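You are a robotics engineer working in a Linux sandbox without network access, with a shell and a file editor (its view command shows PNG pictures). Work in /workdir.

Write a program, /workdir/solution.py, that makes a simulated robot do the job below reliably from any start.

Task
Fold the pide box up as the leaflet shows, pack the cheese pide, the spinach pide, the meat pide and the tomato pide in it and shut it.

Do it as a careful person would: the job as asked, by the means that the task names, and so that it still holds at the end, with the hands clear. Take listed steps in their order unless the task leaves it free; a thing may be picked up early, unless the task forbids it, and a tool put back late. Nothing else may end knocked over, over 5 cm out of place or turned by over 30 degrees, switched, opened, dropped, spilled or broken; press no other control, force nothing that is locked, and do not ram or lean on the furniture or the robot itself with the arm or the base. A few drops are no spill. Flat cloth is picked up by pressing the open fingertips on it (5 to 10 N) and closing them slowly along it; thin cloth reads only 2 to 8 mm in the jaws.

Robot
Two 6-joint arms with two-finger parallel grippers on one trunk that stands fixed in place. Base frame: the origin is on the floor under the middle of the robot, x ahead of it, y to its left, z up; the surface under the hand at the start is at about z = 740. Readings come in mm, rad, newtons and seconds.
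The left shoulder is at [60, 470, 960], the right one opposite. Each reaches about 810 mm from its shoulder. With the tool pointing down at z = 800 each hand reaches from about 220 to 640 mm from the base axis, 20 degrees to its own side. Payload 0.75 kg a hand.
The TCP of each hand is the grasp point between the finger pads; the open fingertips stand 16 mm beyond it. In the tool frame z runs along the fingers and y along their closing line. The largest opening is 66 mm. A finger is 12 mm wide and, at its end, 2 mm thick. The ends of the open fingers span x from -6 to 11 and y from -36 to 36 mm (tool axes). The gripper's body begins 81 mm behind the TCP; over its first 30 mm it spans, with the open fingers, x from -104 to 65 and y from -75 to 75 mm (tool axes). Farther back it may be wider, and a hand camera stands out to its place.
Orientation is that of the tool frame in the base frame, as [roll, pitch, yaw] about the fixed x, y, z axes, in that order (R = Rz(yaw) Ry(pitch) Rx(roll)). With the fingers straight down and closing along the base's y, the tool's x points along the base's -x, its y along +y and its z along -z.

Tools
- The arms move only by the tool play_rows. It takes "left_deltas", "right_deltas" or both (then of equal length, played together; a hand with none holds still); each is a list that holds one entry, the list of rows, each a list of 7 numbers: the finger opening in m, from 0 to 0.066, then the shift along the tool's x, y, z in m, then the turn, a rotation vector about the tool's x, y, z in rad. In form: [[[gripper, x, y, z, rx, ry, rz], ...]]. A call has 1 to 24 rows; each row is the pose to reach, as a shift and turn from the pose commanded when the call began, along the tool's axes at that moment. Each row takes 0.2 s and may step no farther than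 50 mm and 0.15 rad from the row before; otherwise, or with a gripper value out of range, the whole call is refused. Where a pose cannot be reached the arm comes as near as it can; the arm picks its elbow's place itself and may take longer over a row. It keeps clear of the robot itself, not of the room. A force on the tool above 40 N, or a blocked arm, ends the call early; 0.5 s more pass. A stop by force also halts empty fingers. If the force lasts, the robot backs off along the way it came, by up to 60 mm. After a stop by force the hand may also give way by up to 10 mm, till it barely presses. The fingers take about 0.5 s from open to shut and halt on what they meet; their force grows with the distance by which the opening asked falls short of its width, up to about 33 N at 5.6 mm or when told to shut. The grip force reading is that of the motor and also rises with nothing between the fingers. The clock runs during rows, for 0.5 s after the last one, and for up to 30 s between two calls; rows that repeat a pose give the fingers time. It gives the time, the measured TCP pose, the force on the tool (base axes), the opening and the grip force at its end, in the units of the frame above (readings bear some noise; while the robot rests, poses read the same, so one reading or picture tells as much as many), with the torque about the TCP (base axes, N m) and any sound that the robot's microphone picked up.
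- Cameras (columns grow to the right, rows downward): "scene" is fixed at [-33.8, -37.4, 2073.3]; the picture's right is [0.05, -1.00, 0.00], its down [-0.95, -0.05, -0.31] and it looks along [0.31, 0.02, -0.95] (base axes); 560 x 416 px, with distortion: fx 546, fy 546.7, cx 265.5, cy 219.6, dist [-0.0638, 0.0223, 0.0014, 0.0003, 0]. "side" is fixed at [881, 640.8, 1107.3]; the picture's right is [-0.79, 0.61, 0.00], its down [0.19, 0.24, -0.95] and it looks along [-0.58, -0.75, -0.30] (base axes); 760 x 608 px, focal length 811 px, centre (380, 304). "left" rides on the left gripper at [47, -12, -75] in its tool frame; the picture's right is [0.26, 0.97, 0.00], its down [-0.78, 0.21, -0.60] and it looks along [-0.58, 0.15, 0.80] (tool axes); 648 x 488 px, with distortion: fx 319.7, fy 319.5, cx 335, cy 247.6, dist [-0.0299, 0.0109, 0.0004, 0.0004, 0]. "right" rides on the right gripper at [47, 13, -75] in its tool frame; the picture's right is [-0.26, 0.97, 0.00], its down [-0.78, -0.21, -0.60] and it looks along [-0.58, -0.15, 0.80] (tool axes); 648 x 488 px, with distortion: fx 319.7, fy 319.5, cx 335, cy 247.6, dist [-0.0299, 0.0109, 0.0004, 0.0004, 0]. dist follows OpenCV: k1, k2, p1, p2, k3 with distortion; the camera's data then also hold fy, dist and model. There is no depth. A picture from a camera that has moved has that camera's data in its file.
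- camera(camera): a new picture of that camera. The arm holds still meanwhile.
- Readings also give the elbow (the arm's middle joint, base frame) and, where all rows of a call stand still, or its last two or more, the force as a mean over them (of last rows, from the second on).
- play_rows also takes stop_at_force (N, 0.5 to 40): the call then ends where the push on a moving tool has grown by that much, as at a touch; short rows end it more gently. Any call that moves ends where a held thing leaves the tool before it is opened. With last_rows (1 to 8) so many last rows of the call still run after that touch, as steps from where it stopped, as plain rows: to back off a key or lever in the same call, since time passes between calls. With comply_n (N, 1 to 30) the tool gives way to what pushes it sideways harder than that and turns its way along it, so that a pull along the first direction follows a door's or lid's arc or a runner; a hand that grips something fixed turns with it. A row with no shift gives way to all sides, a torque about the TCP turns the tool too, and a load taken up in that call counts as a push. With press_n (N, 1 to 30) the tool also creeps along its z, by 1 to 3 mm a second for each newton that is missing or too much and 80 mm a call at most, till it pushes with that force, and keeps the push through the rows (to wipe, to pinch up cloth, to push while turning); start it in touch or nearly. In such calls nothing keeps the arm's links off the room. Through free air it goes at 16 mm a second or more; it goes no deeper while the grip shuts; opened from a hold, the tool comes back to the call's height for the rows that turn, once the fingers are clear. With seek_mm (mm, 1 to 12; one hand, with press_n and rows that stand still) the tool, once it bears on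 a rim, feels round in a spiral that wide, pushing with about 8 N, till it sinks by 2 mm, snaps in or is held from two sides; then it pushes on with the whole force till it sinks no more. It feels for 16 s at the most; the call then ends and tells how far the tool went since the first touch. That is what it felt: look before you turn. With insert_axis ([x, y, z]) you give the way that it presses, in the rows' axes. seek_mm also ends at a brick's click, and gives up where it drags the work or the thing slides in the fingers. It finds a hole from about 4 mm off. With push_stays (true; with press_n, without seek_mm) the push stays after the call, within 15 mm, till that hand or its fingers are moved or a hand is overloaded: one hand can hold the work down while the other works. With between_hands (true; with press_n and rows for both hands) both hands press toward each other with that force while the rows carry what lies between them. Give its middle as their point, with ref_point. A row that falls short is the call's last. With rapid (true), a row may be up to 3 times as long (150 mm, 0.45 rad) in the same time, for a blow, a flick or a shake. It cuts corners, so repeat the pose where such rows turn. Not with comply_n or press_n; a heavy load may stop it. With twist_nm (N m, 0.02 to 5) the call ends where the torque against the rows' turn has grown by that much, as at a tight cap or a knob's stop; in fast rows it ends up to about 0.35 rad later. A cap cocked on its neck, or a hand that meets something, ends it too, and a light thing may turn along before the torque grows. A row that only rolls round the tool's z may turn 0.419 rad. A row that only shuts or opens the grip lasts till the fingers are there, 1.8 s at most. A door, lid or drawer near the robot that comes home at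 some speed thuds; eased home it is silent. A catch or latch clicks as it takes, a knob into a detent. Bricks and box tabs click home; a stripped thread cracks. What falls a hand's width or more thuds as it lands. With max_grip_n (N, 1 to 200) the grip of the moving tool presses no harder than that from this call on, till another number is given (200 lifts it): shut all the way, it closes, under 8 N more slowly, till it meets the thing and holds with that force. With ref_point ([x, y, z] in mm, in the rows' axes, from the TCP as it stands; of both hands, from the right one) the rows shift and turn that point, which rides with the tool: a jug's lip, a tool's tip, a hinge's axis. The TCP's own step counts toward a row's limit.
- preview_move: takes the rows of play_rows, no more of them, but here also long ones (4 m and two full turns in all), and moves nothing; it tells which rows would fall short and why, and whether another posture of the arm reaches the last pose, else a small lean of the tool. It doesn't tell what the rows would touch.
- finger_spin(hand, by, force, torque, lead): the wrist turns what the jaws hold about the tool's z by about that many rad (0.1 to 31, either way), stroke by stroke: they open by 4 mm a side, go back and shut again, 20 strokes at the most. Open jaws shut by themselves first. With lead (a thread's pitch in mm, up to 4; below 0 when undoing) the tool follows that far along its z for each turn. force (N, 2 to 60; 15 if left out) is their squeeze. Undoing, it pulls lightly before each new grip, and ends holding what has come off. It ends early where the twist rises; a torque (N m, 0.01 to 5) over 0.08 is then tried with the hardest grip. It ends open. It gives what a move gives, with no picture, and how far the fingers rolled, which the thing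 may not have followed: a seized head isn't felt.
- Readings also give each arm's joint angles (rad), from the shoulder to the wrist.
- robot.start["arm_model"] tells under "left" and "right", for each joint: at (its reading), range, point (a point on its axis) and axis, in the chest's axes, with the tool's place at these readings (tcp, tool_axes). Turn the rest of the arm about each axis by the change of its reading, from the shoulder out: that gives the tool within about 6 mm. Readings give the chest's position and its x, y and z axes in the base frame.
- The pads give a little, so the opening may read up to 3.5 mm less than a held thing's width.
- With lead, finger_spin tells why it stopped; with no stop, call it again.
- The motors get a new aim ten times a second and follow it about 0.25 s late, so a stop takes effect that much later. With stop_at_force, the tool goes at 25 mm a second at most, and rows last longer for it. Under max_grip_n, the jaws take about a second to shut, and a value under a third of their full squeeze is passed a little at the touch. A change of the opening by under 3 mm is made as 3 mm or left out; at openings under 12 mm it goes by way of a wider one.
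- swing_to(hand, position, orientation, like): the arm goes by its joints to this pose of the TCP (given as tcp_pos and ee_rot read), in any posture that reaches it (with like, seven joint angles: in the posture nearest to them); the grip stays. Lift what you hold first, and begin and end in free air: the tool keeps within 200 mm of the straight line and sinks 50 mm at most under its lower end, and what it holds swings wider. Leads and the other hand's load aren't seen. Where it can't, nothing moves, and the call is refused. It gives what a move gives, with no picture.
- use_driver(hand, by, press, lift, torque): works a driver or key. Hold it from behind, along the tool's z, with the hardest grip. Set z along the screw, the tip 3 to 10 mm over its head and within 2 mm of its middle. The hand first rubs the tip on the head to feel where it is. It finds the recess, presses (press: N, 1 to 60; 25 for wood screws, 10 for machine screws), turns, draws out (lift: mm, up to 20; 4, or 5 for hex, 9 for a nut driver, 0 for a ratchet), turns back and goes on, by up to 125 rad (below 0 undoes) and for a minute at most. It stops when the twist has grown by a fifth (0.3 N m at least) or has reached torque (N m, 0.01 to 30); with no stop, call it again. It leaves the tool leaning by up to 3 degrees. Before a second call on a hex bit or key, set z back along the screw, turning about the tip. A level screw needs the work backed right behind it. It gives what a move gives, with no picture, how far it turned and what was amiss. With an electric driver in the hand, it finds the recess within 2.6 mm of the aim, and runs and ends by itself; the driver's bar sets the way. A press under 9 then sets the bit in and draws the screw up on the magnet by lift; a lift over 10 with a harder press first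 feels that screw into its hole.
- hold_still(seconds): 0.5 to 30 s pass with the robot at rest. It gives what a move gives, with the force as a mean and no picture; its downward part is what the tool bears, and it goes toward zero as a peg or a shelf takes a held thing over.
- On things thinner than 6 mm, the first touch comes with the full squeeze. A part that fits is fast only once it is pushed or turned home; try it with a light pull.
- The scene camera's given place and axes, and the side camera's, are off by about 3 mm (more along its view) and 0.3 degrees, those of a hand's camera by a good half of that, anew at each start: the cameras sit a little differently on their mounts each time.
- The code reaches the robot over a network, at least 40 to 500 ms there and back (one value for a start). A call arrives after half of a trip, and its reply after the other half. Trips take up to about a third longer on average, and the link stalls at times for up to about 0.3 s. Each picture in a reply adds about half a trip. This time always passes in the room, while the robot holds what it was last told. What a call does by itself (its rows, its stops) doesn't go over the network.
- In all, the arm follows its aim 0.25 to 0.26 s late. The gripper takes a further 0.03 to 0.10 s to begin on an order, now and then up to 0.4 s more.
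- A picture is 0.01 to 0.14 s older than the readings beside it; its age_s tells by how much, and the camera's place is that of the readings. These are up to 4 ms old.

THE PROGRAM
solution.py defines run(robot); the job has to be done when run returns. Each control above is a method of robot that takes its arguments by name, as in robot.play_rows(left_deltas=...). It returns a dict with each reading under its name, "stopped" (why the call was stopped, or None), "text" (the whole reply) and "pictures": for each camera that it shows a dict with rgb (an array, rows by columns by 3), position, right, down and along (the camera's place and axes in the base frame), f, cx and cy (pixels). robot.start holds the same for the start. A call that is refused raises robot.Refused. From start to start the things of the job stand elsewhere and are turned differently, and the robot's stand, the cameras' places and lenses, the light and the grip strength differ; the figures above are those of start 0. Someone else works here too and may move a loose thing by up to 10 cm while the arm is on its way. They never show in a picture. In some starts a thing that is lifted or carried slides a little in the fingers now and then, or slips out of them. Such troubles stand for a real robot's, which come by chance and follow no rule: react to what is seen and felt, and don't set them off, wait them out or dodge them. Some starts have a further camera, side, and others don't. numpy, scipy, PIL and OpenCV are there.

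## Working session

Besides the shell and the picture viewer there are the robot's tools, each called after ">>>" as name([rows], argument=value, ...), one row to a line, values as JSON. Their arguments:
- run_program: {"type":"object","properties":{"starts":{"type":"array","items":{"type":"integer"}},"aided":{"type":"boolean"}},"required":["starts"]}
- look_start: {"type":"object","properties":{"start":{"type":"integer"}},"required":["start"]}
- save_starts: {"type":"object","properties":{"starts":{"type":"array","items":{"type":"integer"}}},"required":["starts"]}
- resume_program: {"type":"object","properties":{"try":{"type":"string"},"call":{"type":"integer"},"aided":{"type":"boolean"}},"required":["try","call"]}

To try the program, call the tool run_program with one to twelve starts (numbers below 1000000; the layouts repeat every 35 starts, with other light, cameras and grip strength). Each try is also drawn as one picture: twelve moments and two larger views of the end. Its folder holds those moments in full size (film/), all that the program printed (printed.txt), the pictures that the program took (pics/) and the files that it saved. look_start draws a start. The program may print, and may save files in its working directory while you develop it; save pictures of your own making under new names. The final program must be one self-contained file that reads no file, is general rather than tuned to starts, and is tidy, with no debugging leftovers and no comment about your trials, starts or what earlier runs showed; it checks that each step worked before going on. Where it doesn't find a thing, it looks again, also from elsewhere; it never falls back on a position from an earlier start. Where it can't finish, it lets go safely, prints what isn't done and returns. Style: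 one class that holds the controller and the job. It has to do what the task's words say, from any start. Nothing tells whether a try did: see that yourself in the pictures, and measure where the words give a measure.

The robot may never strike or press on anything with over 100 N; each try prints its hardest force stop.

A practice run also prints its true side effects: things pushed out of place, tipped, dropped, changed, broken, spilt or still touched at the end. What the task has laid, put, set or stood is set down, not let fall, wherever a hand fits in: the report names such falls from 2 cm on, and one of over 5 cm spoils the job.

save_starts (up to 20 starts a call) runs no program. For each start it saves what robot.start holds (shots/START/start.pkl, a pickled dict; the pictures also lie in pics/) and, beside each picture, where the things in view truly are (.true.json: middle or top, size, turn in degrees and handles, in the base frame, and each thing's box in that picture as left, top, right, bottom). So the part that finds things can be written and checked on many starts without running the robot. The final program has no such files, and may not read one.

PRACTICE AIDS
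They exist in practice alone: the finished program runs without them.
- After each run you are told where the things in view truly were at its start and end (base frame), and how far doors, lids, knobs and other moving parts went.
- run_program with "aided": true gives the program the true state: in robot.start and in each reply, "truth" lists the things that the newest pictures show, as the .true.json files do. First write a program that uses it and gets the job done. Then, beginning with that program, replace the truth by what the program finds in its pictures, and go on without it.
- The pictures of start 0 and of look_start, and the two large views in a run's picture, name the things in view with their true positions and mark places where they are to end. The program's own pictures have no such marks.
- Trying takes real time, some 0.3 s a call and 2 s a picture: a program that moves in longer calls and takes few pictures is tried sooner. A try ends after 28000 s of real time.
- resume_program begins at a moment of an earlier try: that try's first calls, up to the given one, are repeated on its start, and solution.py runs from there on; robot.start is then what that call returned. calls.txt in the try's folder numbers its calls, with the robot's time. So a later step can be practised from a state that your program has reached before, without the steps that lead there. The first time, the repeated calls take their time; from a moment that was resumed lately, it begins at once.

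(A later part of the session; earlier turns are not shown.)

```bash
cd /workdir/dev2; sed -n 420,860p job.py
```

```text
                                 push + vec(0, np.interp(hem, (50, 100, 130, 170), (5, 5, 7, 3)), 0))
        self.move(hand, [raising(14, 70, 35), raising(14, 70)], 25, free=True)
        self.move(hand, [raising(14)] + [raising(wall) for wall in steps(14, 88, 8)], 15)
        for first, last in ((40, 90), (90, 120), (120, 140), (140, 160), (160, 176)):
            self.move(hand, [rolling(hem) for hem in steps(first, last, 6)], 15, rest=1)
        self.status(hand, 1, 'rolled'); self.peek(hand)  #dev
        position, tool, _, load = rolling(180)
        self.move(hand, [(position, tool, 0, load)], rest=2)
        self.wait_until(lambda: self.opening(hand) < 11, 24)
        self.status(hand, 1, 'squeezed'); self.peek(hand)  #dev
        self.require(6 < self.opening(hand) < 14, 'the inner wall has not come down against the front wall')

    def seat_tabs(self):
        """Presses on the top of the pinched front wall till its tabs click into their slots."""
        tool, self.clicked = tilted(-70, 5), False
        self.move('right', [(*self.pose('right'), 0, NO_LOAD)], rest=1, max_grip_n=10)
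        self.lift('left', 45)
        self.move('left', [self.waypoint((-80, y, z), tool, 0) for y, z in ((-20, 75), (-91, 63))], free=True)
        self.move('left', [self.waypoint((-80, -91, 53.5), tool, 0, push=-33 * UP)], 4)
        self.move('right', [(*self.pose('right'), 0, np.r_[-22 * UP, 0, 0, 0])])
        self.wait_until(lambda: self.clicked, 60)
        self.status('right', 1, 'pulling'); self.status('left', 0, 'pressing'); self.peek('right')  #dev
        self.move('right', [(*self.pose('right'), opening, NO_LOAD) for opening in (0, 0, 24)], max_grip_n=200)
        self.lift('right', 70, 66)
        self.wait(6)
        self.lift('left', 70, 66)
        self.require(self.clicked, 'the tabs have not clicked')
        for crease in ('front wall', 'wall top', 'inner wall', 'near side', 'far side', 'near front ear', 'far front ear'):
            self.expect(crease, 89.5, 1)
        self.loosen(4, 2)
        for camera in HANDS:
            self.look(camera, span=15)
        self.move('left', [self.waypoint((-60, 30, 150), tilted(-45), 66)], free=True)
        self.fly('left', self.waypoint((0, 200, 150), tilted(-20), 66))

    def fold_back_ear(self, side):
        """Takes a back ear from above and turns it into the tray."""
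        hand, ear = 'left', named(side, 'back ear')
        self.creasing, first = (ear,), np.clip(self.folds()[ear], 0, 56)

        def held(angle, opening=0, height=0):
            folds = {**self.folds(), ear: angle}
            tool = about('y', -side * np.interp(angle, (10, 55), (20, 0))) @ aligned(-placed(ear, folds)[1][:, 2], UP)
            return self.waypoint(spot(ear, folds, 138 * side, 121) - height * tool[:, 2], tool, opening)
        if self.stands({ear: 95}):
            return
        if self.holding != 'wall':
            self.drag(REAR_WORK_PLACE)
        self.fly(hand, held(first, 66, 90))
        self.look(hand, 20, 15)
        self.move(hand, [held(first, 40, 35), held(first, 40)], 20, free=True)
        self.move(hand, [held(angle, 13) for angle in steps(first - 8, 56, 8)] + [held(56)], spin=8.3, rest=1)
        self.check_pinch(hand, ear)
        self.move(hand, [held(angle) for angle in steps(56, 160, 8)], spin=8.3, rest=3)
        self.check_pinch(hand, ear)
        self.move(hand, [held(angle) for angle in steps(160, 88, 8)] + [held(88, 16, height) for height in (0, 0, 60)], spin=8.3)
        self.loosen(2, 1)
        self.lift(hand, 40, 66)
        self.confirm(hand, {ear: 86})

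    def raise_lid(self):
        """Lifts the lid by its flap till the back wall stands against the ears, and lets it sink back."""
        hand, depth = 'left', 24
        self.creasing = ('back wall',)

        def behind(angle, back=0):
            tool = tilted(np.interp(angle, (37, 62), (-35, -10)))
            tip = spot('flap', {'back wall': angle, 'flap': 18}, 0, extent('flap')[2] - depth, -CARD / 2)
            return self.waypoint(tip - back * tool[:, 2], tool, 50, 1)
        if self.folds()['back wall'] > 28:
            return
        self.fly(hand, self.waypoint((0, 300, 130), tilted(-15), 66))
        self.hold_base()
        self.prise(hand, 'flap', 0, 0, 50)
        self.mark('prised flap')  #dev
        self.scoop(hand, 'flap', 0, 0, depth, pinch=False)
        self.peek()  #dev
        self.move(hand, [behind(angle) for angle in steps(37, 98, 5)], 20)
        self.wait(10)
        self.status(hand, 1, 'lid up'); self.peek()  #dev
        self.move(hand, [behind(angle) for angle in steps(98, 36, 5)] + [behind(36, 60)], 20)
        self.expect('lid', 0, 4)
        self.lift(hand, 20, 66)
        self.confirm(hand, {'back wall': 45}, 32)
        self.look('scene')

    def lid_slope(self):
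        return self.folds()['back wall'] + 0.75 * self.folds()['lid']

    def leave_lid(self, hand, angles):
        """Draws the hand away from a part of the lid and looks whether that has stayed folded."""
        self.expect('back wall', self.folds()['back wall'], 6)
        self.expect('lid', self.folds()['lid'], 3)
        self.loosen(1.5, 1)
        self.lift(hand, 30, 66)
        self.confirm(hand, angles, 22)
        self.look('scene', span=7)

    def fold_wing(self, side):
        wing = named(side, 'wing')
        self.creasing = (wing,)
        self.hold_base()
        if self.folds()[wing] < 55:
            self.turn_wing(side, wing)
            self.mark('turned ' + wing)  #dev
        self.press_wing(side, wing)

    def turn_wing(self, side, wing):
        """Takes a wing of the open lid by its front corner and turns it in."""
        hand, lid, slope = 'left', self.folds()['lid'], self.lid_slope()

        def folds(raised, turned=0):
            flex = lid + np.clip((raised - slope) / 5, 0, 6)
            return {'back wall': raised - 0.75 * flex, 'lid': flex, wing: turned}

        def held(raised, turned, swung, opening=0, back=0):
            axes, (cos, sin) = placed(wing, folds(raised, turned))[1], cos_sin(swung)
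            tool = aligned(-side * axes[:, 2], axes @ vec(side * sin, cos, 0))
            return self.waypoint(spot(wing, folds(raised, turned), 135 * side, 266) + (6 - back) * tool[:, 2], tool, opening)

        def under(raised, opening, back=0):
            tool = self.box_frame()[1].T @ held(64, 0, -10)[1]
            edge = spot(wing, folds(raised), 135 * side, 280, -CARD / 2)
            return self.waypoint(edge + (20 - back) * tool[:, 2], tool, opening, side)
        self.fly(hand, under(slope - 5, 66, 75))
        self.look(hand)
        slope = self.lid_slope()
        self.move(hand, [under(slope - 5, 66)], 20, free=True)
        self.move(hand, [under(raised, np.interp(raised, (slope, 64), (50, 16))) for raised in steps(slope - 5, 64, 5)]
                  + [held(64, 0, -10)] * 2, 20, rest=2, max_grip_n=16)
        self.check_pinch(hand, wing)
        self.move(hand, [held(64 - turned / 15, turned, np.interp(turned, (0, 136), (-10, 50))) for turned in steps(0, 136, 8)],
                  spin=8.3)
        self.move(hand, [held(55, 144, 52)], rest=3, max_grip_n=200)
        self.check_pinch(hand, wing)
        self.move(hand, [held(np.interp(turned, (76, 144), (slope + 4, 55)), turned, 52) for turned in steps(144, 76, 8)]
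                  + [held(slope + 4, 76, 52, 18, back) for back in (0, 0, 60)], 25, 8.3)
        self.leave_lid(hand, {wing: 73})

    def press_wing(self, side, wing):
        """Squeezes a wing against the lid, since it springs back a long way and has to clear the side wall."""
        hand, rest = 'left', self.folds()[wing]

        def astride(turned, opening=None, back=0, reach=None):
            folds, reach = {**self.folds(), wing: turned}, reach or np.interp(turned, (80, 130), (29, 34))
            upper, lower = (spot(panel, folds, side * (107 + k * reach), 262, -CARD / 2) for panel, k in ((wing, 1), ('lid', -1)))
            tool = aligned(lower - upper, placed('lid', folds)[1][:, 1])
            return self.waypoint((upper + lower) / 2 - tool @ vec(7 * side, 0, back), tool,
                                 np.linalg.norm(upper - lower) - 2 if opening is None else opening)
        self.fly(hand, astride(rest, 66, 95, 20))
        self.look(hand)
        self.move(hand, [astride(rest, 66, 0, 20), astride(rest, 66)], 20, free=True)
        self.move(hand, [astride(turned) for turned in steps(rest - 8, 160, 8)] + [astride(170, 0)], rest=4)
        self.check_pinch(hand, wing)
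        self.move(hand, [astride(turned, 0.8 * (175 - turned)) for turned in steps(170, 90, 10)]
                  + [astride(90, 66, back, 20) for back in (0, 90)], 25)
        self.loosen(0, 2.5)
        self.leave_lid(hand, {wing: 95})

    def fold_flap(self):
        """Pinches the flap of the open lid and creases it."""
        hand, lid, slope = 'left', self.folds()['lid'], self.lid_slope()
        self.creasing = ('flap',)

        def held(raised, turned, opening=0, back=0):
            folds, tool = {'back wall': raised - 0.75 * lid, 'lid': lid, 'flap': turned}, tilted(raised + lid / 4 + turned - 90)
            return self.waypoint(spot('flap', folds, 0, extent('flap')[2] - 19) - back * tool[:, 2], tool, opening)
        self.hold_base()
        self.expect('flap', self.folds()['flap'], 12)
        self.fly(hand, held(slope, 18, 66, 75))
        self.look(hand, span=22)
        slope = self.lid_slope()
        self.move(hand, [held(slope, 18, 66)], 20, free=True)
        self.move(hand, [held(slope, 18)], rest=1)
        self.check_pinch(hand, 'flap')
        self.move(hand, [held(slope + t * (28 - slope), 18 + 92 * t) for t in steps(0, 1, 0.08)], rest=2)
        self.check_pinch(hand, 'flap')
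        self.move(hand, [held(28 + t * (slope - 28), 110 - 55 * t) for t in steps(0, 1, 0.15)]
                  + [held(slope, 55, 30, back) for back in (0, 0, 50)])
        self.leave_lid(hand, {'flap': 58})
        self.lift('right', 90, 66)
        self.holding = None
        self.look('right')

    def shut_lid(self):
        self.creasing = ('back wall', 'lid')
        self.clear_view()
        if not self.stands(SHUT):
            self.tuck_in()
        self.press_shut()
        self.park(*HANDS)
        self.loosen(4, 2)
        for crease in ('flap', 'near wing', 'far wing'):
            self.expect(crease, 90, 2)
        self.judge(self.picture('scene'), (SHUT, SPRUNG_OPEN, {'back wall': 70, 'lid': 65}), 7)
        self.require(self.stands(SHUT), 'it has sprung open')

    def tuck_in(self):
        """Pushes the lid over from behind and tucks its flap in behind the front wall."""
        lid, finger = self.folds()['lid'], tilted(55)
        slope = self.folds()['back wall'] + lid

        def folds(angle, flap=0):
            wall = min(89, angle - lid - np.clip((angle - slope) / 5, 0, 9))
            return {'back wall': wall, 'lid': angle - wall, 'flap': flap}

        def behind(angle, back=0):
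            reach = np.interp(angle, (66, 88, 98, 112, 135), (147, 110, 70, 52, 48))
            tip = spot('lid', folds(angle), 0, extent('lid')[0] + reach, -CARD / 2)
            tool = tilted(np.interp(angle, (88, 112, 150), (-60, -48, -30)))
            push = placed('lid', folds(angle))[1][:, 2] * np.interp(angle - slope, (0, 50), (0, 200)) / reach
            return self.waypoint(tip - back * tool[:, 2], tool, np.interp(angle, (130, 158, 170), (60, 53, 55)), -1,
                                 push - vec(0, np.interp(angle, (90, 110), (0, 2)), 0))

        def tucking(angle, flap, off=0):
            normal = placed('flap', folds(angle, flap))[1][:, 2]
            return self.waypoint(spot('flap', folds(angle, flap), 0, extent('flap')[0] + 24, -CARD / 2 - off), finger, 0,
                                 push=normal * np.interp(flap, (55, 105), (0, 7)) * (off == 0))
        self.fly('right', self.waypoint((0, -110, 100), finger, 0))
        self.check_place()
        self.move('right', [self.waypoint((0, -82, 64), finger, 0)], 20, free=True)
        self.move('right', [self.waypoint((0, -82, 52), finger, 0, push=-14 * UP)], 4)
        self.status('right', 0, 'on wall')  #dev
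        position, *others = behind(slope - 8, 45)
        self.fly('left', (position + 70 * UP, *others))
        self.move('left', [behind(slope - 8, 45), behind(slope - 8)], 25, free=True)
        for first, last in ((slope - 8, 142), (142, 158)):
            self.move('left', [behind(angle) for angle in steps(first, last, 4)], 15, rest=1)
            self.status('left', -1, 'lid down'); self.peek()  #dev
            self.require(self.pose('left')[0][2] - self.goal('left')[0][2] < 9, 'a wing has caught on a wall')
        for crease, angle in SPRUNG_OPEN.items():
            self.expect(crease, angle, 8)
        self.mark('lid down')  #dev
        self.move('right', [self.waypoint((0, y, z), finger, 0) for y, z in ((-82, 54), (-95, 60), (-125, 66), (-125, 112))]
                  + [tucking(158, 52, 10)], 20)
        self.move('right', [tucking(158, flap) for flap in steps(46, 110, 6)], 8)
        self.status('right', 0, 'flap pushed'); self.peek()  #dev
        angles = steps(158, 171, 1.5)
        self.play({'left': self.line('left', [behind(angle) for angle in angles]),
                   'right': self.line('right', [tucking(angle, np.interp(angle, (165, 171), (110, 100))) for angle in angles])})
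        self.status('right', 0, 'flap in'); self.status('left', -1, 'flap in'); self.peek()  #dev
        self.move('right', [self.waypoint((0, y, z), finger, 0) for y, z in ((-100, 66), (-100, 100))], 20)

    def press_shut(self):
        """Presses the lid down till it is flush with the front wall, on which the other finger comes to bear."""
        def spanning(height, force=0):
            return self.waypoint((0, -81, height), tilted(8), 20, -1, -force * UP)
        self.move('right', [spanning(100)], 20, free=True)
        self.move('right', [spanning(78), spanning(56, 4), spanning(52, 28)], 5)
        self.lift('left', 60, 66)
        self.wait(8)
        self.status('right', -1, 'pressed'); self.peek()  #dev
        self.require(self.fingertip('right', -1)[2] < 58, 'it does not go down')
        self.lift('right', 70, 66)

    # The pides. Their places are x, y and the turn of their length away from y.

    def clear_view(self):
        """Parks the hands, and brings the tray back if it has been moved far."""
        self.park(*HANDS)
        self.was_moved()
        if apart(REAR_WORK_PLACE, self.state[BOX]) > 35:
            self.bring(REAR_WORK_PLACE, 0)
            self.park(*HANDS)

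    def in_tray(self, place):
        """A pide's place in the box's frame."""
        origin, axes = self.box_frame()
        return vec(*((vec(*place[:2], TABLE) - origin) @ axes)[:2], (place[2] - self.state[BOX][2] + 90) % 180 - 90)

    def lies_in_tray(self, place):
        return (np.abs(self.in_tray(place) - (0, 4, 0)) < (92, 23, 20)).all()

    def sight_pide(self, picture, kind, middle, half, floor):
        likeness, place = self.spot_pide(picture, kind, middle, half, floor)
        self.log_pide(picture, kind, likeness, place, floor)  #dev
        return place if likeness > 0.28 else None

    def floor_at(self, picture, place):
        """The height of what a pide lies on: the tray, the bare table or the board."""
        if (np.abs(self.in_tray(place)[:2]) < (112, 87)).all():
            return TABLE + CARD
        cos, sin = cos_sin(np.arange(0, 360, 6))
        ring = vec(*place[:2], BOARD) + np.c_[31 * cos, 72 * sin, 0 * cos] @ about('z', place[2]).T
        bare = sample(self.cardness(picture), project(picture, self.view(picture), ring)) < -0.5
        self.note('   bare', bare.mean())  #dev
        return TABLE if bare.mean() > 0.68 else BOARD

    def find_pide(self, kind):
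        """A pide's place and the height of what it lies on."""
        for picture in self.viewpoints():
            place = self.sight_pide(picture, kind, (500, 0), (280, 500), BOARD)
            if place is not None:
                floor = self.floor_at(picture, place)
                return self.spot_pide(picture, kind, place, (20, 20), floor)[1], floor
        raise RuntimeError('it is not in sight')

    def grip_for(self, place, floor):
        """The hand that reaches a pide most squarely, its axes and fingertips' place in the pide's frame, and their tilt."""
        axes, cramped = about('z', place[2]), np.interp(self.in_tray(place)[0], (185, 215), (-10, 0))
        for effort in np.linspace(0, 2, 21):
            tilt, skew, incline = (np.interp(effort, (0, 1, 2), angles)
                                   for angles in ((20, 34, 36), (0, 0, 26), (cramped, cramped, 17)))
            tip = vec(0, 0, 2.5 + 5 * cos_sin(tilt)[1] + 24 * abs(cos_sin(incline)[1]))
            tools = {hand: about('z', -k * skew) @ about('y', -incline) @ tilted(k * tilt, 0, 90 * k) for hand, k in SIGN.items()}
            spans = {hand: np.linalg.norm(vec(*place[:2], floor) + tip - axes @ tool @ (TIP + WRIST * UP) - SHOULDER[hand])
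                     for hand, tool in tools.items()}
            hand = min(spans, key=spans.get)
            if spans[hand] < REACH:
                break
        self.note('   grip', hand, tilt, skew, incline, spans[hand])  #dev
        return hand, tools[hand], tip, tilt

    def pick(self, kind, place, floor):
        """Takes a pide gently across its middle and lifts it."""
        hand, tool, tip, tilt = self.grip_for(place, floor)

        def over(height, opening, back=0, aside=0):
            axes = about('z', place[2])
            return (vec(*place[:2], floor + height) + axes @ (tip - tool @ (TIP + vec(-aside, 0, back))), axes @ tool,
                    opening, NO_LOAD)
        self.fly(hand, over(30, 66, 110, 20))
        for back in (70, 25, 0):
            place = self.sight_pide(self.picture(hand), kind, place, (18, 18), floor)
            self.require(place is not None, 'it is not where it was seen')
            if back:
                self.move(hand, [over(0, 66, back, back / 4)], free=True)
        self.settle(hand, over(0, 66, 6))
        self.move(hand, [over(0, 58)], 5)
        self.status(hand, 0, 'at pide')  #dev
        self.move(hand, [over(0, 0)], rest=10, max_grip_n=4.5)
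        self.status(hand, 0, 'has pide'); self.note(self.reply[hand + '_grasp_force'])  #dev
        self.require(self.opening(hand) > 15, 'it is not in the jaws')
        self.way_back = hand, over
        self.carry(hand, [over(15, 0), over(66, 0)], 12)
        self.status(hand, 0, 'lifted'); self.peek(hand); self.note(self.seen.get(kind + ' pide'))  #dev
        return hand, tool, tip, tilt

    def carry(self, hand, waypoints, pace):
        if not self.move(hand, waypoints, pace, carrying=True) or self.opening(hand) < 15:
            self.way_back = None
            raise RuntimeError('it has slipped out of the jaws')

    def set_down(self, hand, over):
        """Lowers the pide in a hand onto a place, given as the waypoints over it, and lets go."""
        self.carry(hand, [over(66, 0), over(27, 0)], 12)
        self.move(hand, [over(1, 0)], 5)
        self.status(hand, 0, 'set down'); self.pides()  #dev
        opening, self.way_back = self.opening(hand) + 9, None
        self.move(hand, [over(1, opening, back) for back in (0, 0, 0, 35)] + [over(1, 66, 115)], 15, max_grip_n=200)

    def put(self, hand, tool, tip, tilt, x):
        """Carries the pide in a hand round the lid and sets it down in the tray."""
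        tool, clear = about('x', -SIGN[hand] * (tilt - 20)) @ tool, 66 + 62 * cos_sin(tilt - 20)[1]

        def over(height, opening, back=0, x=x, y=4):
            return self.waypoint(vec(x, y, CARD + height) + tip - back * tool[:, 2], tool, opening)
        start = self.fingertip(hand)
        if start[0] > 112 or start[1] > 45:
            self.carry(hand, [over(clear, 0, 0, max(start[0] - 40, 175), start[1]), over(clear, 0, 0, 150, min(start[1], 45))], 25)
        self.carry(hand, [over(clear, 0)], 25)
        if self.was_moved():
            self.carry(hand, [over(clear + 15, 0)], 25)
            self.look(hand)
        self.set_down(hand, over)

    def nudge(self, place, x):
        """Slides a pide sideways along the tray's floor with two fingertips."""
        start, way = self.in_tray(place), np.sign(x - self.in_tray(place)[0])
        lead = way * (26 if way > 0 else 24)

        def beside(x, height, opening=50):
            return self.waypoint((x - lead, start[1], height), DOWN, opening)
        clear = start[0] - way * (7 + 28 * abs(cos_sin(start[2])[1]))
        self.fly('right', beside(clear, 90))
        self.check_place()
        self.move('right', [beside(clear, CARD + 5)], 15, free=True)
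        self.move('right', [beside(x, CARD + 5)], 6)
        self.status('right', 0, 'nudged')  #dev
        self.move('right', [beside(x - way * 5, CARD + 6), beside(x - way * 5, 110, 66)], 20, free=True)
        self.loosen(3, 1)

    def place_in_tray(self, hand, kind):
        picture = self.picture(hand)
        self.absorb(picture)
        place = self.sight_pide(picture, kind, self.state[BOX], (100, 60), TABLE + CARD)
        self.require(place is not None and self.lies_in_tray(place), 'it does not lie in the tray')
        return place

    def pack(self, kind):
        drop, slot = SLOTS[kind]
        self.clear_view()
        place, floor = self.find_pide(kind)
        if not self.lies_in_tray(place):
            hand, *grip = self.pick(kind, place, floor)
            self.put(hand, *grip, drop)
            place = self.place_in_tray(hand, kind)
        if slot != drop and abs(self.in_tray(place)[0] - slot) > 8:
            self.park('left')
            self.nudge(place, slot)
            self.require(abs(self.in_tray(self.place_in_tray('right', kind))[0] - slot) < 10, 'it has not slid to its place')

    def count_pides(self):
        self.clear_view()
        missing = list(FILLINGS)
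        for picture in self.viewpoints():
            missing = [kind for kind in missing
                       if self.sight_pide(picture, kind, self.state[BOX], (100, 40), TABLE + CARD) is None]
            if not missing:
                return
        raise RuntimeError('not there: ' + ', '.join(missing))
```

```bash
cd /workdir/dev2; cat eyes.py
```

```text
from geo import *


class Eyes:
    def start_estimate(self):
        self.state, spread = np.zeros(STATES), np.full(STATES, 0.15)
        self.mount, self.seen_from = {}, {}
        self.cast = {camera: np.zeros(2) for camera in MOUNT}
        self.tints = {camera: np.zeros(len(TINTS)) for camera in MOUNT}
        for hand in HANDS:
            spread[OFFSET[hand]] = vec(30, 20, 30, 50, 60, 60) / 1000
            spread[DRIFT[hand]] = DRIFT_SIZE
            spread[MOUNT[hand]] = vec(1.7, 1.7, 1.7, 0.003, 0.003, 0.003)
            position, tool = self.read_pose(hand)
            axes, place = told_view(self.reply['pictures'][hand])
            self.mount[hand] = tool.T @ axes, tool.T @ (place - position)
            self.seen_from[hand] = self.joints(hand)
        spread[MOUNT['scene']] = vec(4, 4, 6, 0.006, 0.006, 0.006)
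        self.mount['scene'] = told_view(self.reply['pictures']['scene'])
        self.doubt = np.diag(spread ** 2)

    def forget(self, part, spread, value=None):
        self.doubt[part, :] = self.doubt[:, part] = 0
        index = np.atleast_1d(np.arange(STATES)[part])
        self.doubt[index, index] = np.square(spread)
        if value is not None:
            self.state[part] = value

    def expect(self, crease, angle, spread=5):
        self.forget(FOLD[crease], spread, angle)

    def folds(self, state=None):
        state = self.state if state is None else state
        return {name: state[i] for name, i in FOLD.items()}

    def box_frame(self, state=None):
        x, y, yaw = (self.state if state is None else state)[BOX]
        return vec(x, y, TABLE), about('z', yaw)

    def error(self, hand, state=None):
        state = self.state if state is None else state
        return state[OFFSET[hand]] + state[DRIFT[hand]]

    def on_mount(self, camera, state):
        axes, place = self.mount[camera]
        error = state[MOUNT[camera]]
        return turn(error[3:]) @ axes, place + error[:3]

    def view(self, picture, state=None):
        state, camera = self.state if state is None else state, picture['camera']
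        axes, place = self.on_mount(camera, state)
        if camera == 'scene':
            return axes, place
        position, tool = forward(camera, picture['joints'] + self.error(camera, state))
        return tool @ axes, position + tool @ place

    def prepare(self, camera, picture):
        """Adds to a picture what the estimates need: the arm's joints and how far each pixel is card-coloured."""
        picture = dict(picture, camera=camera)
        if camera in HANDS:
            axes, place = told_view(picture)
            tool = axes @ self.mount[camera][0].T
            q = picture['joints'] = nudged(camera, self.joints(camera), place - tool @ self.mount[camera][1], tool)
            keep = np.exp(-np.abs(q - self.seen_from[camera]).max() / 0.5)
            self.seen_from[camera], part = q, DRIFT[camera]
            self.state[part] *= keep
            self.doubt[part, :] *= keep
            self.doubt[:, part] *= keep
            self.doubt[part, part] += np.diag(DRIFT_SIZE ** 2) * (1.02 - keep ** 2)
        rgb = cv2.GaussianBlur(picture['rgb'].astype(np.float32), (0, 0), 0.8) + 4
        picture['warmth'], picture['yellowness'] = np.log(rgb[..., 0] / rgb[..., 1]), np.log(rgb[..., 1] / rgb[..., 2])
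        picture['light'] = rgb.mean(2) * self.open_view(picture)
        return picture

    def open_view(self, picture):
        """Which pixels the robot's own stand, arms and fingers leave free."""
        camera, view, (height, width) = picture['camera'], self.view(picture), picture['rgb'].shape[:2]
        pixels = np.stack(np.meshgrid(np.arange(1.5, width, 4), np.arange(1.5, height, 4)), -1)
        way = unit(rays(picture, view, pixels))
        walls = (STAND[:, None] - view[1]) / way
        hidden = np.maximum(walls.min(0).max(1), 0) < walls.max(0).min(1)
        for hand in set(HANDS) - {camera}:
            position, tool, _, (shoulder, _, elbow, wrist, *_) = links(hand, self.joints(hand) + self.error(hand))
            balls = [(a + (b - a) * t, radius) for t in np.linspace(0, 1, 9)
                     for a, b, radius in ((shoulder, elbow, 45), (elbow, wrist, 42), (wrist, position - 70 * tool[:, 2], 42))]
            balls += [(position + tool @ point, radius) for point, radius in gripper_balls(self.opening(hand))]
            for centre, radius in balls:
                ahead = way @ (centre - view[1])
                hidden |= (ahead > 0) & (np.sum((centre - view[1]) ** 2) - ahead ** 2 < (radius + 4) ** 2)
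        free = np.uint8(~hidden.reshape(pixels.shape[:2])).repeat(4, 0).repeat(4, 1)[:height, :width].copy()
        if camera in HANDS:
            finger = np.vstack([FINGER_EDGE, [(-27, 6, -55), (21, 26, -42), (16, 4, -45), (5, 40, -45)]])
            for k in (-1, 1):
                corners = project(picture, self.on_mount(camera, self.state), (finger + [0, self.opening(camera) / 2, 0]) * [1, k, 1])
                hull = cv2.convexHull(np.int32(corners))
                cv2.polylines(cv2.fillConvexPoly(free, hull, 0), [hull], True, 0, 7)
        return free

    def refine(self, state, predict, measured, noise, softness):
        """The state that best fits the measurements and what was known before, its covariance, and the misfits."""
        size = np.sqrt(np.diag(self.doubt))
        misfit = measured - predict(state)
        slope = np.zeros((len(misfit), STATES))
        for i in predict.parts:
            nudge = np.eye(STATES)[i] * (1e-4 if size[i] < 0.1 else 1e-2)
            slope[:, i] = (predict(state + nudge) + misfit - measured) / nudge[i]
        best, left = state, misfit
        for _ in range(4):
            weight = min(1, 40 / max(len(misfit), 1)) / (noise ** 2 + (softness / 3) ** 2 + left ** 2 / 2)
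            doubt = np.linalg.solve(np.eye(STATES) + self.doubt @ (slope.T * weight) @ slope, self.doubt)
            best = self.state + doubt @ (slope.T * weight) @ (misfit + slope @ (state - self.state))
            left = misfit - slope @ (best - state)
        return best, (doubt + doubt.T) / 2, left

    def sight_fingers(self, hand, pictures):
        """Finds how a hand's camera sits on its mount from the outline of the open fingers."""
        lens = pictures[0]
        points, directions = along_outline(FINGER_EDGE, 2, 2)
        points = np.vstack([(points + [0, 33, 0]) * [1, k, 1] for k in (-1, 1)])
        directions = np.vstack([directions * [1, k, 1] for k in (-1, 1)])
        layers = [np.log(cv2.GaussianBlur(p['rgb'][..., i].astype(np.float32), (0, 0), 0.8) + 10)
                  for p in pictures for i in range(3)]
        state = self.state
        for span in (16, 10, 6, 3, 2):
            pixels = project(lens, self.on_mount(hand, state), points)
            normal = unit(project(lens, self.on_mount(hand, state), points + directions / 10) - pixels) @ [[0, -1], [1, 0]]
            offsets = np.arange(-span - 1, span + 1.1, 0.5)
            cuts = np.array([sample(layer, pixels[:, None] + offsets[:, None] * normal[:, None]) for layer in layers])
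            shift, _ = peak_of(np.abs(cuts[..., 4:] - cuts[..., :-4]).mean(0), offsets[2:-2])

            def predict(trial):
                return (project(lens, self.on_mount(hand, trial), points) * normal).sum(1)
            predict.parts = range(STATES)[MOUNT[hand]]
            state, doubt, _ = self.refine(state, predict, (pixels * normal).sum(1) + shift, 0.3, span - 2)
        self.state, self.doubt = state, doubt

    def panel_frames(self, state):
        origin, axes = self.box_frame(state)
        folds = self.folds(state)
        frames = [placed(name, folds) for name in PANELS]
        return np.array([origin + axes @ shift for shift, _ in frames]), np.array([axes @ fold for _, fold in frames])

    def skyline(self, picture, state):
        """The blank's edges that should show against the table: panel, point, pixel and outward direction."""
        view = self.view(picture, state)
        shifts, turns = self.panel_frames(state)
        axes = turns[RIM_PANEL]
        points = shifts[RIM_PANEL] + np.einsum('nij,nj->ni', axes, RIM_POINT)
        outward = np.einsum('nij,nj->ni', axes, RIM_OUTWARD)
        pixels = project(picture, view, points)
        normal = unit(project(picture, view, points + np.cross(axes[..., 2], outward)) - pixels + 1e-9) @ [[0, -1], [1, 0]]
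        normal *= np.where(((project(picture, view, points + outward) - pixels) * normal).sum(1) < 0, -1, 1)[:, None]
        face = np.sign(((project(picture, view, points + axes[..., 2]) - pixels) * normal).sum(1)) * CARD / 2
        points = points + axes[..., 2] * face[:, None]
        pixels = project(picture, view, points)
        depth = (points - view[1]) @ view[0][:, 2]
        clear = (depth > 40) & (np.abs(pixels - 300).max(1) < 600)
        for distance in (3, 7):
            direction = rays(picture, view, pixels + distance * normal)
            for shift, fold, (_, _, _, outline) in zip(shifts, turns, PANELS.values()):
                start, way = (view[1] - shift) @ fold, direction @ fold
                reach = (CARD / 2 - start[2]) / (way[:, 2] + 1e-9)
                hit = (start + way * reach[:, None])[:, None, :2] - outline
                sides = unit(np.roll(outline, -1, 0) - outline)
                clear &= (reach < 0) | ((hit[..., 1] * sides[:, 0] - hit[..., 0] * sides[:, 1]).min(1) < -0.8)
        return (RIM_PANEL[clear], (RIM_POINT + face[:, None] * UP)[clear], pixels[clear], normal[clear], depth[clear])

    def cardness(self, picture):
        """1 where a pixel has the colour of card, -1 where it has that of the table."""
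        if 'cardness' not in picture:
            grid = np.stack(np.meshgrid(np.arange(190, 480, 6), np.arange(-400, 400, 6), TABLE), -1).reshape(-1, 3)
            pixels = project(picture, self.view(picture), grid)
            warmth, light = sample(picture['warmth'], pixels), sample(picture['light'], pixels)
            shade = 0.25 * np.median(light[light > 0]) if light.any() else 0
            counts = self.tints[picture['camera']]
            counts += np.exp(-((warmth[light > shade, None] - TINTS) / 0.025) ** 2).sum(0)
            paired = np.sqrt(counts) + np.sqrt(np.interp(TINTS - CARD_OVER_TABLE, TINTS, counts))
            picture['tint'] = TINTS[np.argmax(paired * (TINTS > 0.04))]
            picture['cardness'] = np.clip((picture['warmth'] - picture['tint'] + 0.1) / 0.09, -1, 1) * (picture['light'] > shade)
            bare = sample(picture['cardness'], pixels) < -0.99
            if bare.sum() > 300:
                colour = vec(np.median(warmth[bare]), np.median(sample(picture['yellowness'], pixels)[bare]))
                self.cast[picture['camera']] = colour - TABLE_COLOUR
        return picture['cardness']

    def sweep(self, picture, reach, spin):
        """The state with the blank shifted and turned to where its outline fits a picture best."""
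        view, cardness = self.view(picture), self.cardness(picture).astype(np.float32)
        _, _, pixels, normal, depth = self.skyline(picture, self.state)
        if len(pixels) < 10:
            return self.state
        cell = 3 if reach > 40 else 2
        origin, half = self.box_frame()[0], int((420 + reach) / cell)
        rim = at_height(picture, view, pixels, TABLE + 1)
        outward = unit(at_height(picture, view, pixels + normal, TABLE + 1) - rim)
        span = np.arange(-half, half + 1) * cell
        ground = np.stack(np.meshgrid(span, span, 1), -1)[:, :, 0] + origin
        ground = sample(cardness, project(picture, view, ground))
        card, table = (cv2.GaussianBlur(np.clip(k * ground, 0, 1), (0, 0), 1) for k in (1, -1))
        shifts = np.stack(np.meshgrid(*[np.arange(-int(reach / cell), int(reach / cell) + 1)] * 2), -1).reshape(-1, 2)
        best = (-np.inf, None)
        for angle in np.r_[0, steps(0, spin, 1.5), steps(0, -spin, 1.5)]:
            cells = [np.clip(np.rint((rim - origin + k * outward) @ about('z', angle).T / cell)[::2, :2].astype(int)
                             + half + shifts[:, None], 0, 2 * half) @ [1, 2 * half + 1] for k in (-3 * cell, 3 * cell)]
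            score = (card.take(cells[0]) * table.take(cells[1]) - 0.5 * table.take(cells[0])).sum(1)
            score -= 0.002 * (np.linalg.norm(shifts, axis=1) * cell + 3 * abs(angle))
            best = max(best, (score.max(), (*shifts[score.argmax()] * cell, angle)), key=lambda found: found[0])
        state = self.state.copy()
        state[BOX] += best[1]
        return state

    def fit(self, picture, state, span):
        """Fits the blank's outline to a picture. Gives state, covariance, and how many edge points were found and missed."""
        camera, cardness = picture['camera'], self.cardness(picture)
        for span in [s for s in (32, 22, 15, 10, 7) if s <= span] + [5, 3]:
            panel, point, pixels, normal, depth = self.skyline(picture, state)
            offsets = np.arange(-span - 3, span + 3.1, 0.5)
            cuts = pixels[:, None] + offsets[:, None] * normal[:, None]
            warmth, kind = sample(picture['warmth'], cuts, np.nan), sample(cardness, cuts)
            border = (kind[:, :-12] > 0.4) & (kind[:, 12:] < -0.4)
            shift, height = peak_of(np.where(border, np.nan_to_num(warmth[:, 4:-8] - warmth[:, 8:-4]), 0), offsets[6:-6])
            seen = height > 0.05

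            def predict(trial):
                shifts, turns = self.panel_frames(trial)
                points = shifts[panel[seen]] + np.einsum('nij,nj->ni', turns[panel[seen]], point[seen])
                return (project(picture, self.view(picture, trial), points) * normal[seen]).sum(1)
            parts = [MOUNT[camera], BOX] + ([OFFSET[camera], DRIFT[camera]] if camera in HANDS else [])
            predict.parts = [i for part in parts for i in range(STATES)[part]] + list(FOLD.values())
            noise = np.hypot(0.5, 0.3 * picture['f'] / depth[seen])
            state, doubt, misfit = self.refine(state, predict, ((pixels * normal).sum(1) + shift)[seen], noise, span - 3)
        found = np.zeros(len(panel), bool)
        found[seen] = np.abs(misfit) < 2.5 * noise
        inside, outside = (sample(cardness, pixels + k * normal) for k in (-4, 4))
        behind = at_height(picture, self.view(picture, state), pixels + 4 * normal, TABLE)[:, 0]
        bare = (behind > BARE_TABLE[0]) & (behind < BARE_TABLE[1])
        missed = ~found & ((inside < -0.6) | ((inside > 0.6) & (outside > 0.6) & bare))
        self.debug = pixels, found, missed, misfit  #dev
        return state, doubt, found.sum(), missed.sum()

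    def filling(self, picture, kind, pixels):
        """1 where pixels have the colour of this pide's filling, -1 where they have another strong colour, else 0."""
        self.cardness(picture)
        colour = np.stack([sample(picture[layer], pixels) for layer in ('warmth', 'yellowness')], -1) - self.cast[picture['camera']]
        hue = np.degrees(np.arctan2(colour[..., 1], colour[..., 0]))
        strong = np.interp(np.linalg.norm(colour, axis=-1), (0.33, 0.45), (0, 1)) * sample(np.float32(picture['light'] > 0), pixels)
        baked = (strong > 0.9) & (np.abs(hue - CRUST_HUE) < 10)
        if baked.sum() > 50:
            hue += CRUST_HUE - np.median(hue[baked])
        return np.float32(np.interp(hue, FILLINGS[kind], (-1, 1, 1, -1)) * strong)

    def match_filling(self, picture, kind, middle, half, cell, floor, yaws):
        """Likeness, place and turn of the spot in a rectangle that looks most like this pide lying on that floor."""
        margin = int(PIDE_SIZE[0] / 2 / cell) + 1
        x, y = (np.arange(-int(size / cell) - margin, int(size / cell) + margin + 1) * cell for size in half)
        grid = np.stack(np.meshgrid(middle[0] + x, middle[1] + y, floor + FILLING_SIZE[2]), -1)[:, :, 0]
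        vote = self.filling(picture, kind, project(picture, self.view(picture), grid))
        local = np.stack(np.meshgrid(*[np.arange(-margin, margin + 1) * cell] * 2), -1)
        best = (-np.inf,)
        for yaw in yaws:
            along = local @ about('z', yaw)[:2, 1::-1]
            core, whole = (np.clip(0.5 + (1 - np.linalg.norm(along / (size[:2] / 2), axis=2)) * size[1] / 2 / cell, 0, 1)
                           for size in (FILLING_SIZE, PIDE_SIZE))
            likeness = cv2.matchTemplate(vote, np.float32(core / core.sum() - (whole - core) / (whole - core).sum()), cv2.TM_CCORR) / 2
            row, column = np.unravel_index(likeness.argmax(), likeness.shape)
            best = max(best, (likeness[row, column], *grid[row + margin, column + margin, :2], yaw))
        return best[0], vec(*best[1:])

    def spot_pide(self, picture, kind, middle, half, floor):
        """Likeness, place and turn of a pide within a rectangle."""
        _, place = self.match_filling(picture, kind, middle, half, 3, floor, range(-90, 90, 10))
        return self.match_filling(picture, kind, place, (8, 8), 1, floor, place[2] + np.arange(-7, 8))
```

```bash
cd /workdir/dev2; cat dev.py dry.py o.sh res.sh whole.py crop.py mont.py t11.py; ls /workdir; ls /workdir/runs | tail -30
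```

```text
"""Development harness: logging, marks, dry runs."""
import pickle, copy, time, os, traceback
from geo import *
from arms import Arms
from eyes import Eyes
from job import Job
np.set_printoptions(precision=1,suppress=True,linewidth=220)
TRUE={n:'pide box '+n.replace('near','left').replace('far','right').replace('wing','lid wing').replace('flap','lid flap') for n in CREASES}
SHORT={n:''.join(w[0] for w in n.split()) for n in CREASES}|{'front wall':'FW','wall top':'WT','inner wall':'IW','back wall':'BW','lid':'LID','flap':'FLAP'}
def true_box(seen):
    folds={n:seen[t]['now'] for n,t in TRUE.items() if t in seen}
    P=[(spot(n,folds,*(PANELS[n][3].min(0)+PANELS[n][3].max(0))/2)[:2],seen[t]['centre'][:2]) for n,t in TRUE.items() if t in seen and (PANELS[n][0]=='base' or PANELS[n][0] in folds) and 'wing' not in n and 'inner' not in n]
    if 'pide box' in seen: P.append(((0,0),seen['pide box']['centre'][:2]))
    if len(P)<4: return (vec(*seen['pide box']['centre'][:2],seen['pide box']['yaw']) if 'pide box' in seen else None),folds
    A,B=(np.array(x,float) for x in zip(*P)); H=(A-A.mean(0)).T@(B-B.mean(0)); y=np.degrees(np.arctan2(H[0,1]-H[1,0],H[0,0]+H[1,1]))
    return vec(*(B.mean(0)-about('z',y)[:2,:2]@A.mean(0)),y),folds
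class Dev(Job,Arms,Eyes):
    KEEP=('robot','out','marks','pics','debug','moves','way_back')
    def __init__(s,robot,resume=None):
        s.out=open('out.txt','w',buffering=1); s.marks={}; s.pics=[]; s.moves=[]; s.n=0; s.seen={}; s.flags={}; s.robot=robot
        if resume:
            s.__dict__.update(pickle.load(open(f'/workdir/runs/{resume[0]}/marks.pkl','rb'))[resume[1]])
            s.way_back=None; s.__dict__.setdefault('holding',None); s.__dict__.setdefault('creasing',())
        else: Job.__init__(s,robot)
    def note(s,*a): print(f'[{s.n} {s.reply["time_s"]:.0f}s]',*a,file=s.out)
    def log_call(s):
        s.n+=1; r=s.reply
        extra=[l for l in r['text'].split('\n') if not l.split(':')[0] in r and 'allow a turn' not in l and 'stops so far' not in l]
        extra+=[f'{k}: {v}' for k,v in r.items() if 'sound' in k or 'heard' in k or 'click' in str(v)[:80]]
        if extra or r['stopped']: s.note('   !!',r['stopped'],extra)
    def log_picture(s,camera,reply):
        s.n+=1; s.seen={t['name']:t for t in (reply.get('truth') or [])}
        s.pics.append(dict(camera=camera,n=s.n,picture=reply['pictures'][camera],seen=s.seen,vars=s.snapshot()))
    def log_move(s,h,moved,free):
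        s.moves.append(dict(n=s.n,hand=h,aim=s.aim[h].copy(),q=s.joints(h),trend=s.trend[h].copy(),trim=s.trim[h].copy(),moved=moved,free=free,load=s.load[h].copy(),cmd=inverse(h,*s.command[h]),wrench=np.r_[s.reply[h+'_wrist_force'],s.reply[h+'_torque']]))
    SKIP=()
    def brief(s,f): return ' '.join(f'{SHORT[n]}{a:.0f}' for n,a in f.items() if abs(a)>1.5 and SHORT[n] not in s.SKIP)
    def truth(s):
        box,folds=true_box(s.seen); return box,s.brief(folds)
    def log_fit(s,p,state,doubt,found,missed,good):
        box,folds=s.truth(); c=p['camera']; d=''
        if c in HANDS:
            def rel(st): P,R=forward(c,p['joints']+s.error(c,st)); o,B=s.box_frame(st); return B.T@(P+R@TIP-o)
            d=f'tip {rel(state)} moved {rel(state)-rel(s.state)}'
        s.note('  see',c,'ok' if good else 'BAD',f'{found.sum()}/{missed.sum()}',d,'box',state[BOX],'' if box is None else f'err {state[BOX]-box}',s.brief(s.folds(state)),'| true',folds)
        px,f,m,_=s.debug; im=p['rgb'].copy()
        for u,ff,mm in zip(px,f,m): cv2.circle(im,tuple(np.rint(u).astype(int)),2,(0,0,255) if ff else (255,0,0) if mm else (255,255,0),-1)
        cv2.imwrite(f'fit_{s.n:03d}_{c}.jpg',im[:,:,::-1])
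    def peek(s,camera='scene'):
        s.log_picture(camera,s.robot.camera(camera=camera)); b=s.seen.get('pide box'); s.note('  peek',camera,*s.truth(),b and b['tilt'] or '')
    def probe(s,camera):
        keep=copy.deepcopy((s.state,s.doubt,s.seen_from)); s.loosen(3,1); s.look(camera); s.state,s.doubt,s.seen_from=keep
    def log_pide(s,p,kind,likeness,place,floor):
        t=s.seen.get(kind+' pide'); e=''
        if t: e=place-vec(*t['centre'][:2],t['yaw']-90); e[2]=(e[2]+90)%180-90
        s.note('  pide',kind,p['camera'],f'{likeness:.2f} floor {floor:.0f}',place,'in box',s.in_tray(place),'err',e,t and (t['foot_top_z'],t['tilt']))
    def pides(s,camera='scene'):
        s.log_picture(camera,s.robot.camera(camera=camera)); b,_=true_box(s.seen)
        for k in FILLINGS:
            t=s.seen.get(k+' pide')
            if t and b is not None and abs(t['centre'][0]-b[0])<130: s.note('   true',k,(vec(*t['centre'])-(*b[:2],TABLE))@about('z',b[2]),'yaw',round((t['yaw']-b[2])%180-90),'tilt',t['tilt'],'box',b)
    def status(s,h,f=0,tag=''):
        (p,R),(g,G),B=s.pose(h),s.goal(h),s.box_frame()[1]
        s.note(tag,h,'tip',s.fingertip(h,f),'err',(p-g)@B,'rot',np.degrees(rotvec(R@G.T))@B,'F',s.force(h),'gap',s.opening(h))
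    def check(s,h,q,g):
        a=s.aim[h]; bad=[]
        if min(q[2],a[2])<.72: bad.append(f'reach {q[2]:.2f}')
        if abs(a[3])>2.8 or abs(a[5])>2.9 or not .25<a[4]<2.1 or a[1]>1.2: bad.append(f'joints {np.round(a,2).tolist()}')
        P,R=s.goal(h)
        G=np.array([[x*(1-t)+X*t,y*(g/2+2+20*t),16-62*t] for t in np.linspace(0,1,8) for x,X in ((-1,-27),(10,21)) for y in (-1,1)]+[[x,y,z] for x in (-104,-55) for y in (-22,22) for z in (-98,-135)]+[[x,y,z] for x in (45,65) for y in (-24,24) for z in (-76,-95)]+[[x,y,z] for x in (-30,14) for y in (-max(52,42+g/2),max(52,42+g/2)) for z in (-70,-105)]+[[5,y*(g/2+40),-45] for y in (-1,1)])@R.T+P
        d=np.hypot(np.clip(G[:,0]-178,0,None),np.clip(G[:,2]-838,0,None)).min()
        if d<10: bad.append(f'stand {d:.0f}')
        if G[32:,2].min()<752: bad.append(f'table {G[32:,2].min()-740:.0f}')
        def balls(k):
            P,R=s.goal(k); return [(P+R@c,r) for c,r in gripper_balls(s.asked[k])]+[(P-R[:,2]*z,r) for z,r in ((115,38),(150,45),(200,52))]
        d=min(np.linalg.norm(c-C)-r-R for c,r in balls('left') for C,R in balls('right'))
        if d<15: bad.append(f'hands {d:.0f}')
        for b in bad:
            k=(s.n,h,b.split()[0])
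            if k not in s.flags: s.flags[k]=b; s.note('   CHECK',h,b,'line',[f.lineno for f in traceback.extract_stack() if f.filename.endswith('job.py')])
    def snapshot(s): return copy.deepcopy({k:v for k,v in s.__dict__.items() if k not in s.KEEP and k!='reply'}|{'reply':{k:v for k,v in s.reply.items() if k!='pictures'}})
    def mark(s,name='end'): s.marks[name]=s.snapshot(); s.note('MARK',name,s.n)
    def dump(s):
        s.mark(); pickle.dump(s.moves,open('moves.pkl','wb')); pickle.dump(s.pics,open('pics.pkl','wb')); pickle.dump(s.marks,open('marks.pkl','wb'))
    def go(s,first,last=None):
        plan=s.plan(); names=[p[0] for p in plan]; i=[first in n for n in names].index(True); k=[last in n for n in names].index(True)+1 if last else None
        s.plan=lambda:plan[i:k]; s.KEEP+=('plan',); s.work()
"""Runs solution.py against an ideal robot, to catch unreachable poses and typos."""
import sys,runpy,os,pickle
sys.path[:0]=['/workdir/dev2','/workdir/dev']; import dev,util; from geo import *
os.makedirs('/tmp/dry',exist_ok=True); os.chdir('/tmp/dry'); D=dev.Dev
S=int(sys.argv[1]) if len(sys.argv)>1 else 25
def send(s,rows,options):
    for h in rows[0]:
        s.command[h]=rows[-1][h][:2]; q=s.aim[h]; P,R=forward(h,q); j=q*JOINT_SIGN[h]
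        s.reply.update({h+'_joint angles':[j[0],j[1],0,*j[2:]],h+'_tcp_pos':P,h+'_ee_rot':Rotation.from_matrix(R).as_euler('xyz'),h+'_finger_gap':max(s.asked[h],36 if s.nowname.startswith('pack') else 8)})
    D.last=s; s.n+=1; s.reply['time_s']+=.9+.2*len(rows)
def find(s): c,y=util.boxpose(util.truth(S)); s.state[BOX]=[*c,y]; return True
D.send=send; D.find_blank=find; D.picture=lambda s,c:{'camera':c}; D.absorb=lambda s,*a,**k:True; D.sight_fingers=D.probe=D.peek=D.status=D.learn=D.was_moved=lambda *a,**k:None
def judge(s,p,g,span):
    for c,a in g[0].items(): s.expect(c,a)
D.judge=judge; ins=D.insist
def insist(s,name,*a): s.nowname=name; return ins(s,name,*a)
D.insist=insist
def look(s,c,reach=0,span=10):
    for n,i in FOLD.items():
        if s.doubt[i,i]==144 and s.state[i]<15: s.expect(n,17)
    return True
D.look=look
def sight(s,p,kind,middle,half,floor):
    t=util.truth(S)[kind+' pide']
    if floor==TABLE+CARD:
        k=s.__dict__.setdefault('cnt',{}); k[kind]=k.get(kind,-1)+1; o,B=s.box_frame(); return vec(*(o+B[:,0]*SLOTS[kind][min(k[kind],1)])[:2],s.state[BOX][2])
    return vec(*t['centre'][:2],t['yaw']%180-90)
D.sight_pide=sight; D.spot_pide=lambda s,*a:(1,sight(s,*a)); D.floor_at=lambda *a:BOARD; D.pides=lambda *a:None
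D.dump=lambda s:print('time',s.reply['time_s'],'calls',s.n)
class Rb:
    class Refused(Exception): pass
    def hold_still(s,seconds): D.last.reply['text']='click'; D.last.reply['time_s']+=seconds; return D.last.reply
    start=pickle.load(open(f'/workdir/shots/{S}/start.pkl','rb'))
try: runpy.run_path('/workdir/solution.py')['run'](Rb())
finally: os.system('grep -E "CHECK|SETB|grip" out.txt')
#!/bin/bash
# o.sh START [pattern] [width]: the last run's log
d=$(ls -d /workdir/runs/*_start$1 | tail -1); echo $d; grep -E "${2:-.}" $d/out.txt | sed "s/  */ /g; s/\[ /[/g; s/'//g; s/; the commanded pose is now the measured one//; s/np.int64//g" | sed -E 's/FW(89|90) WT[0-9]+ IW[0-9]+ //g; s/ (ns|fs|nfe|ffe)(89|90|91)//g' | cut -c1-${3:-190}
#!/bin/bash
# res.sh TRY MARK FIRST [LAST]
cat > /workdir/solution.py <<EOT
import sys; sys.path.insert(0,'/workdir/dev2')
from dev import *
def run(robot):
    a=Dev(robot,resume=('$1','$2'))
    try: a.go('$3','$4')
    finally: a.dump()
EOT
grep "MARK $2" /workdir/runs/$1/out.txt
import sys; sys.path.insert(0,'/workdir/dev2')
from dev import *
def run(robot):
    a=Dev(robot)
    try: a.work()
    finally: a.dump()
import sys,glob,pickle,cv2,numpy as np
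sys.path.insert(0,'/workdir/dev2')
from dev import *
d=sorted(glob.glob(f'/workdir/runs/*{sys.argv[1]}'))[-1]; ns=[int(x) for x in sys.argv[2].split(',')]; cols=int(sys.argv[3]) if len(sys.argv)>3 else 2
w=int(sys.argv[4]) if len(sys.argv)>4 else 560; box=[int(x) for x in sys.argv[5].split(',')] if len(sys.argv)>5 else (160,130,360,280)
P={p['n']:p for p in pickle.load(open(d+'/pics.pkl','rb'))}; ims=[]
for n in ns:
    p=P[n]; im=p['picture']['rgb'][:,:,::-1]
    im=im[box[1]:box[3],box[0]:box[2]] if p['camera']=='scene' else im[::-1,::-1]
    im=cv2.resize(im,(w,w*3//4),interpolation=cv2.INTER_CUBIC); cv2.putText(im,f"{n} {p['camera']}",(4,16),0,.5,(0,0,255),1); ims.append(im)
while len(ims)%cols: ims.append(ims[0]*0)
cv2.imwrite('/tmp/v.png',np.vstack([np.hstack(ims[i:i+cols]) for i in range(0,len(ims),cols)]))
import sys,glob,cv2,numpy as np
d=sys.argv[1]; ns=sys.argv[2].split(','); cols=int(sys.argv[3]) if len(sys.argv)>3 else 3; w=int(sys.argv[4]) if len(sys.argv)>4 else 520
ims=[]
for n in ns:
    f=glob.glob(f'{d}/fit_{int(n):03d}_*.jpg') or [x for x in glob.glob(f'{d}/pics/*.png') if int(x.split('/')[-1].split('_')[0])==int(n)]
    for x in f[:1]:
        im=cv2.resize(cv2.imread(x),(w,w*3//4),interpolation=cv2.INTER_AREA)
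        if x[:-4].endswith('t'): im=im[::-1,::-1].copy()
        cv2.putText(im,x.split('/')[-1][:-4],(4,16),0,.5,(0,255,255),1); ims.append(im)
while len(ims)%cols: ims.append(ims[0]*0)
cv2.imwrite('/tmp/v.png',np.vstack([np.hstack(ims[i:i+cols]) for i in range(0,len(ims),cols)]))
from geo import *
import json,glob
SIGN={'left':-1,'right':1}
P=[]
for s in range(35):
    t=json.load(open(glob.glob(f'/workdir/shots/{s}/pics/*scene.true.json')[0]))
    t=t if isinstance(t,list) else t.get('things',t)
    for x in t:
        if x['name'].endswith(' pide'): P.append((s,x['name'][:3],*x['centre'][:2],(x['yaw']+180)%180-90))
print(len(P),max(p[2] for p in P))
def need(p,reach,sk,inc,tl=36):
    axes=about('z',p[4])
    for e in np.linspace(0,2,41):
        tools={h:about('z',-k*sk*e)@about('y',-inc*e)@tilted(k*tl,0,90*k) for h,k in SIGN.items()}
        if min(np.linalg.norm(vec(p[2],p[3],760)-axes@t@(TIP+WRIST*UP)-SHOULDER[h]) for h,t in tools.items())<reach: break
    return e
for reach,sk,inc,tl in ((568,26,17,36),(580,26,17,36),(584,26,17,36),(580,30,10,36),(580,30,0,36),(580,30,0,50),(580,0,20,36)):
    e=np.array([need(p,reach,sk,inc,tl) for p in P]); print(reach,sk,inc,tl,(e>0.2).sum(),(e>.5).sum(),np.round(np.sort(e)[-12:],2))
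print(sorted(P,key=lambda p:-need(p,580,26,17))[:10])
dev
dev2
pics
runs
shots
solution.py
start0
050_start25
051_start25
052_start25
053_start25
054_start25
055_start25
056_start25
057_start25
058_start25
059_start10
059_start17
059_start2
059_start24
059_start29
059_start34
060_start29
061_start17
062_start29
063_start29
064_start29
065_start29
066_start29
067_start29
068_start1
068_start3
068_start5
068_start6
068_start7
068_start8
069_start6
```

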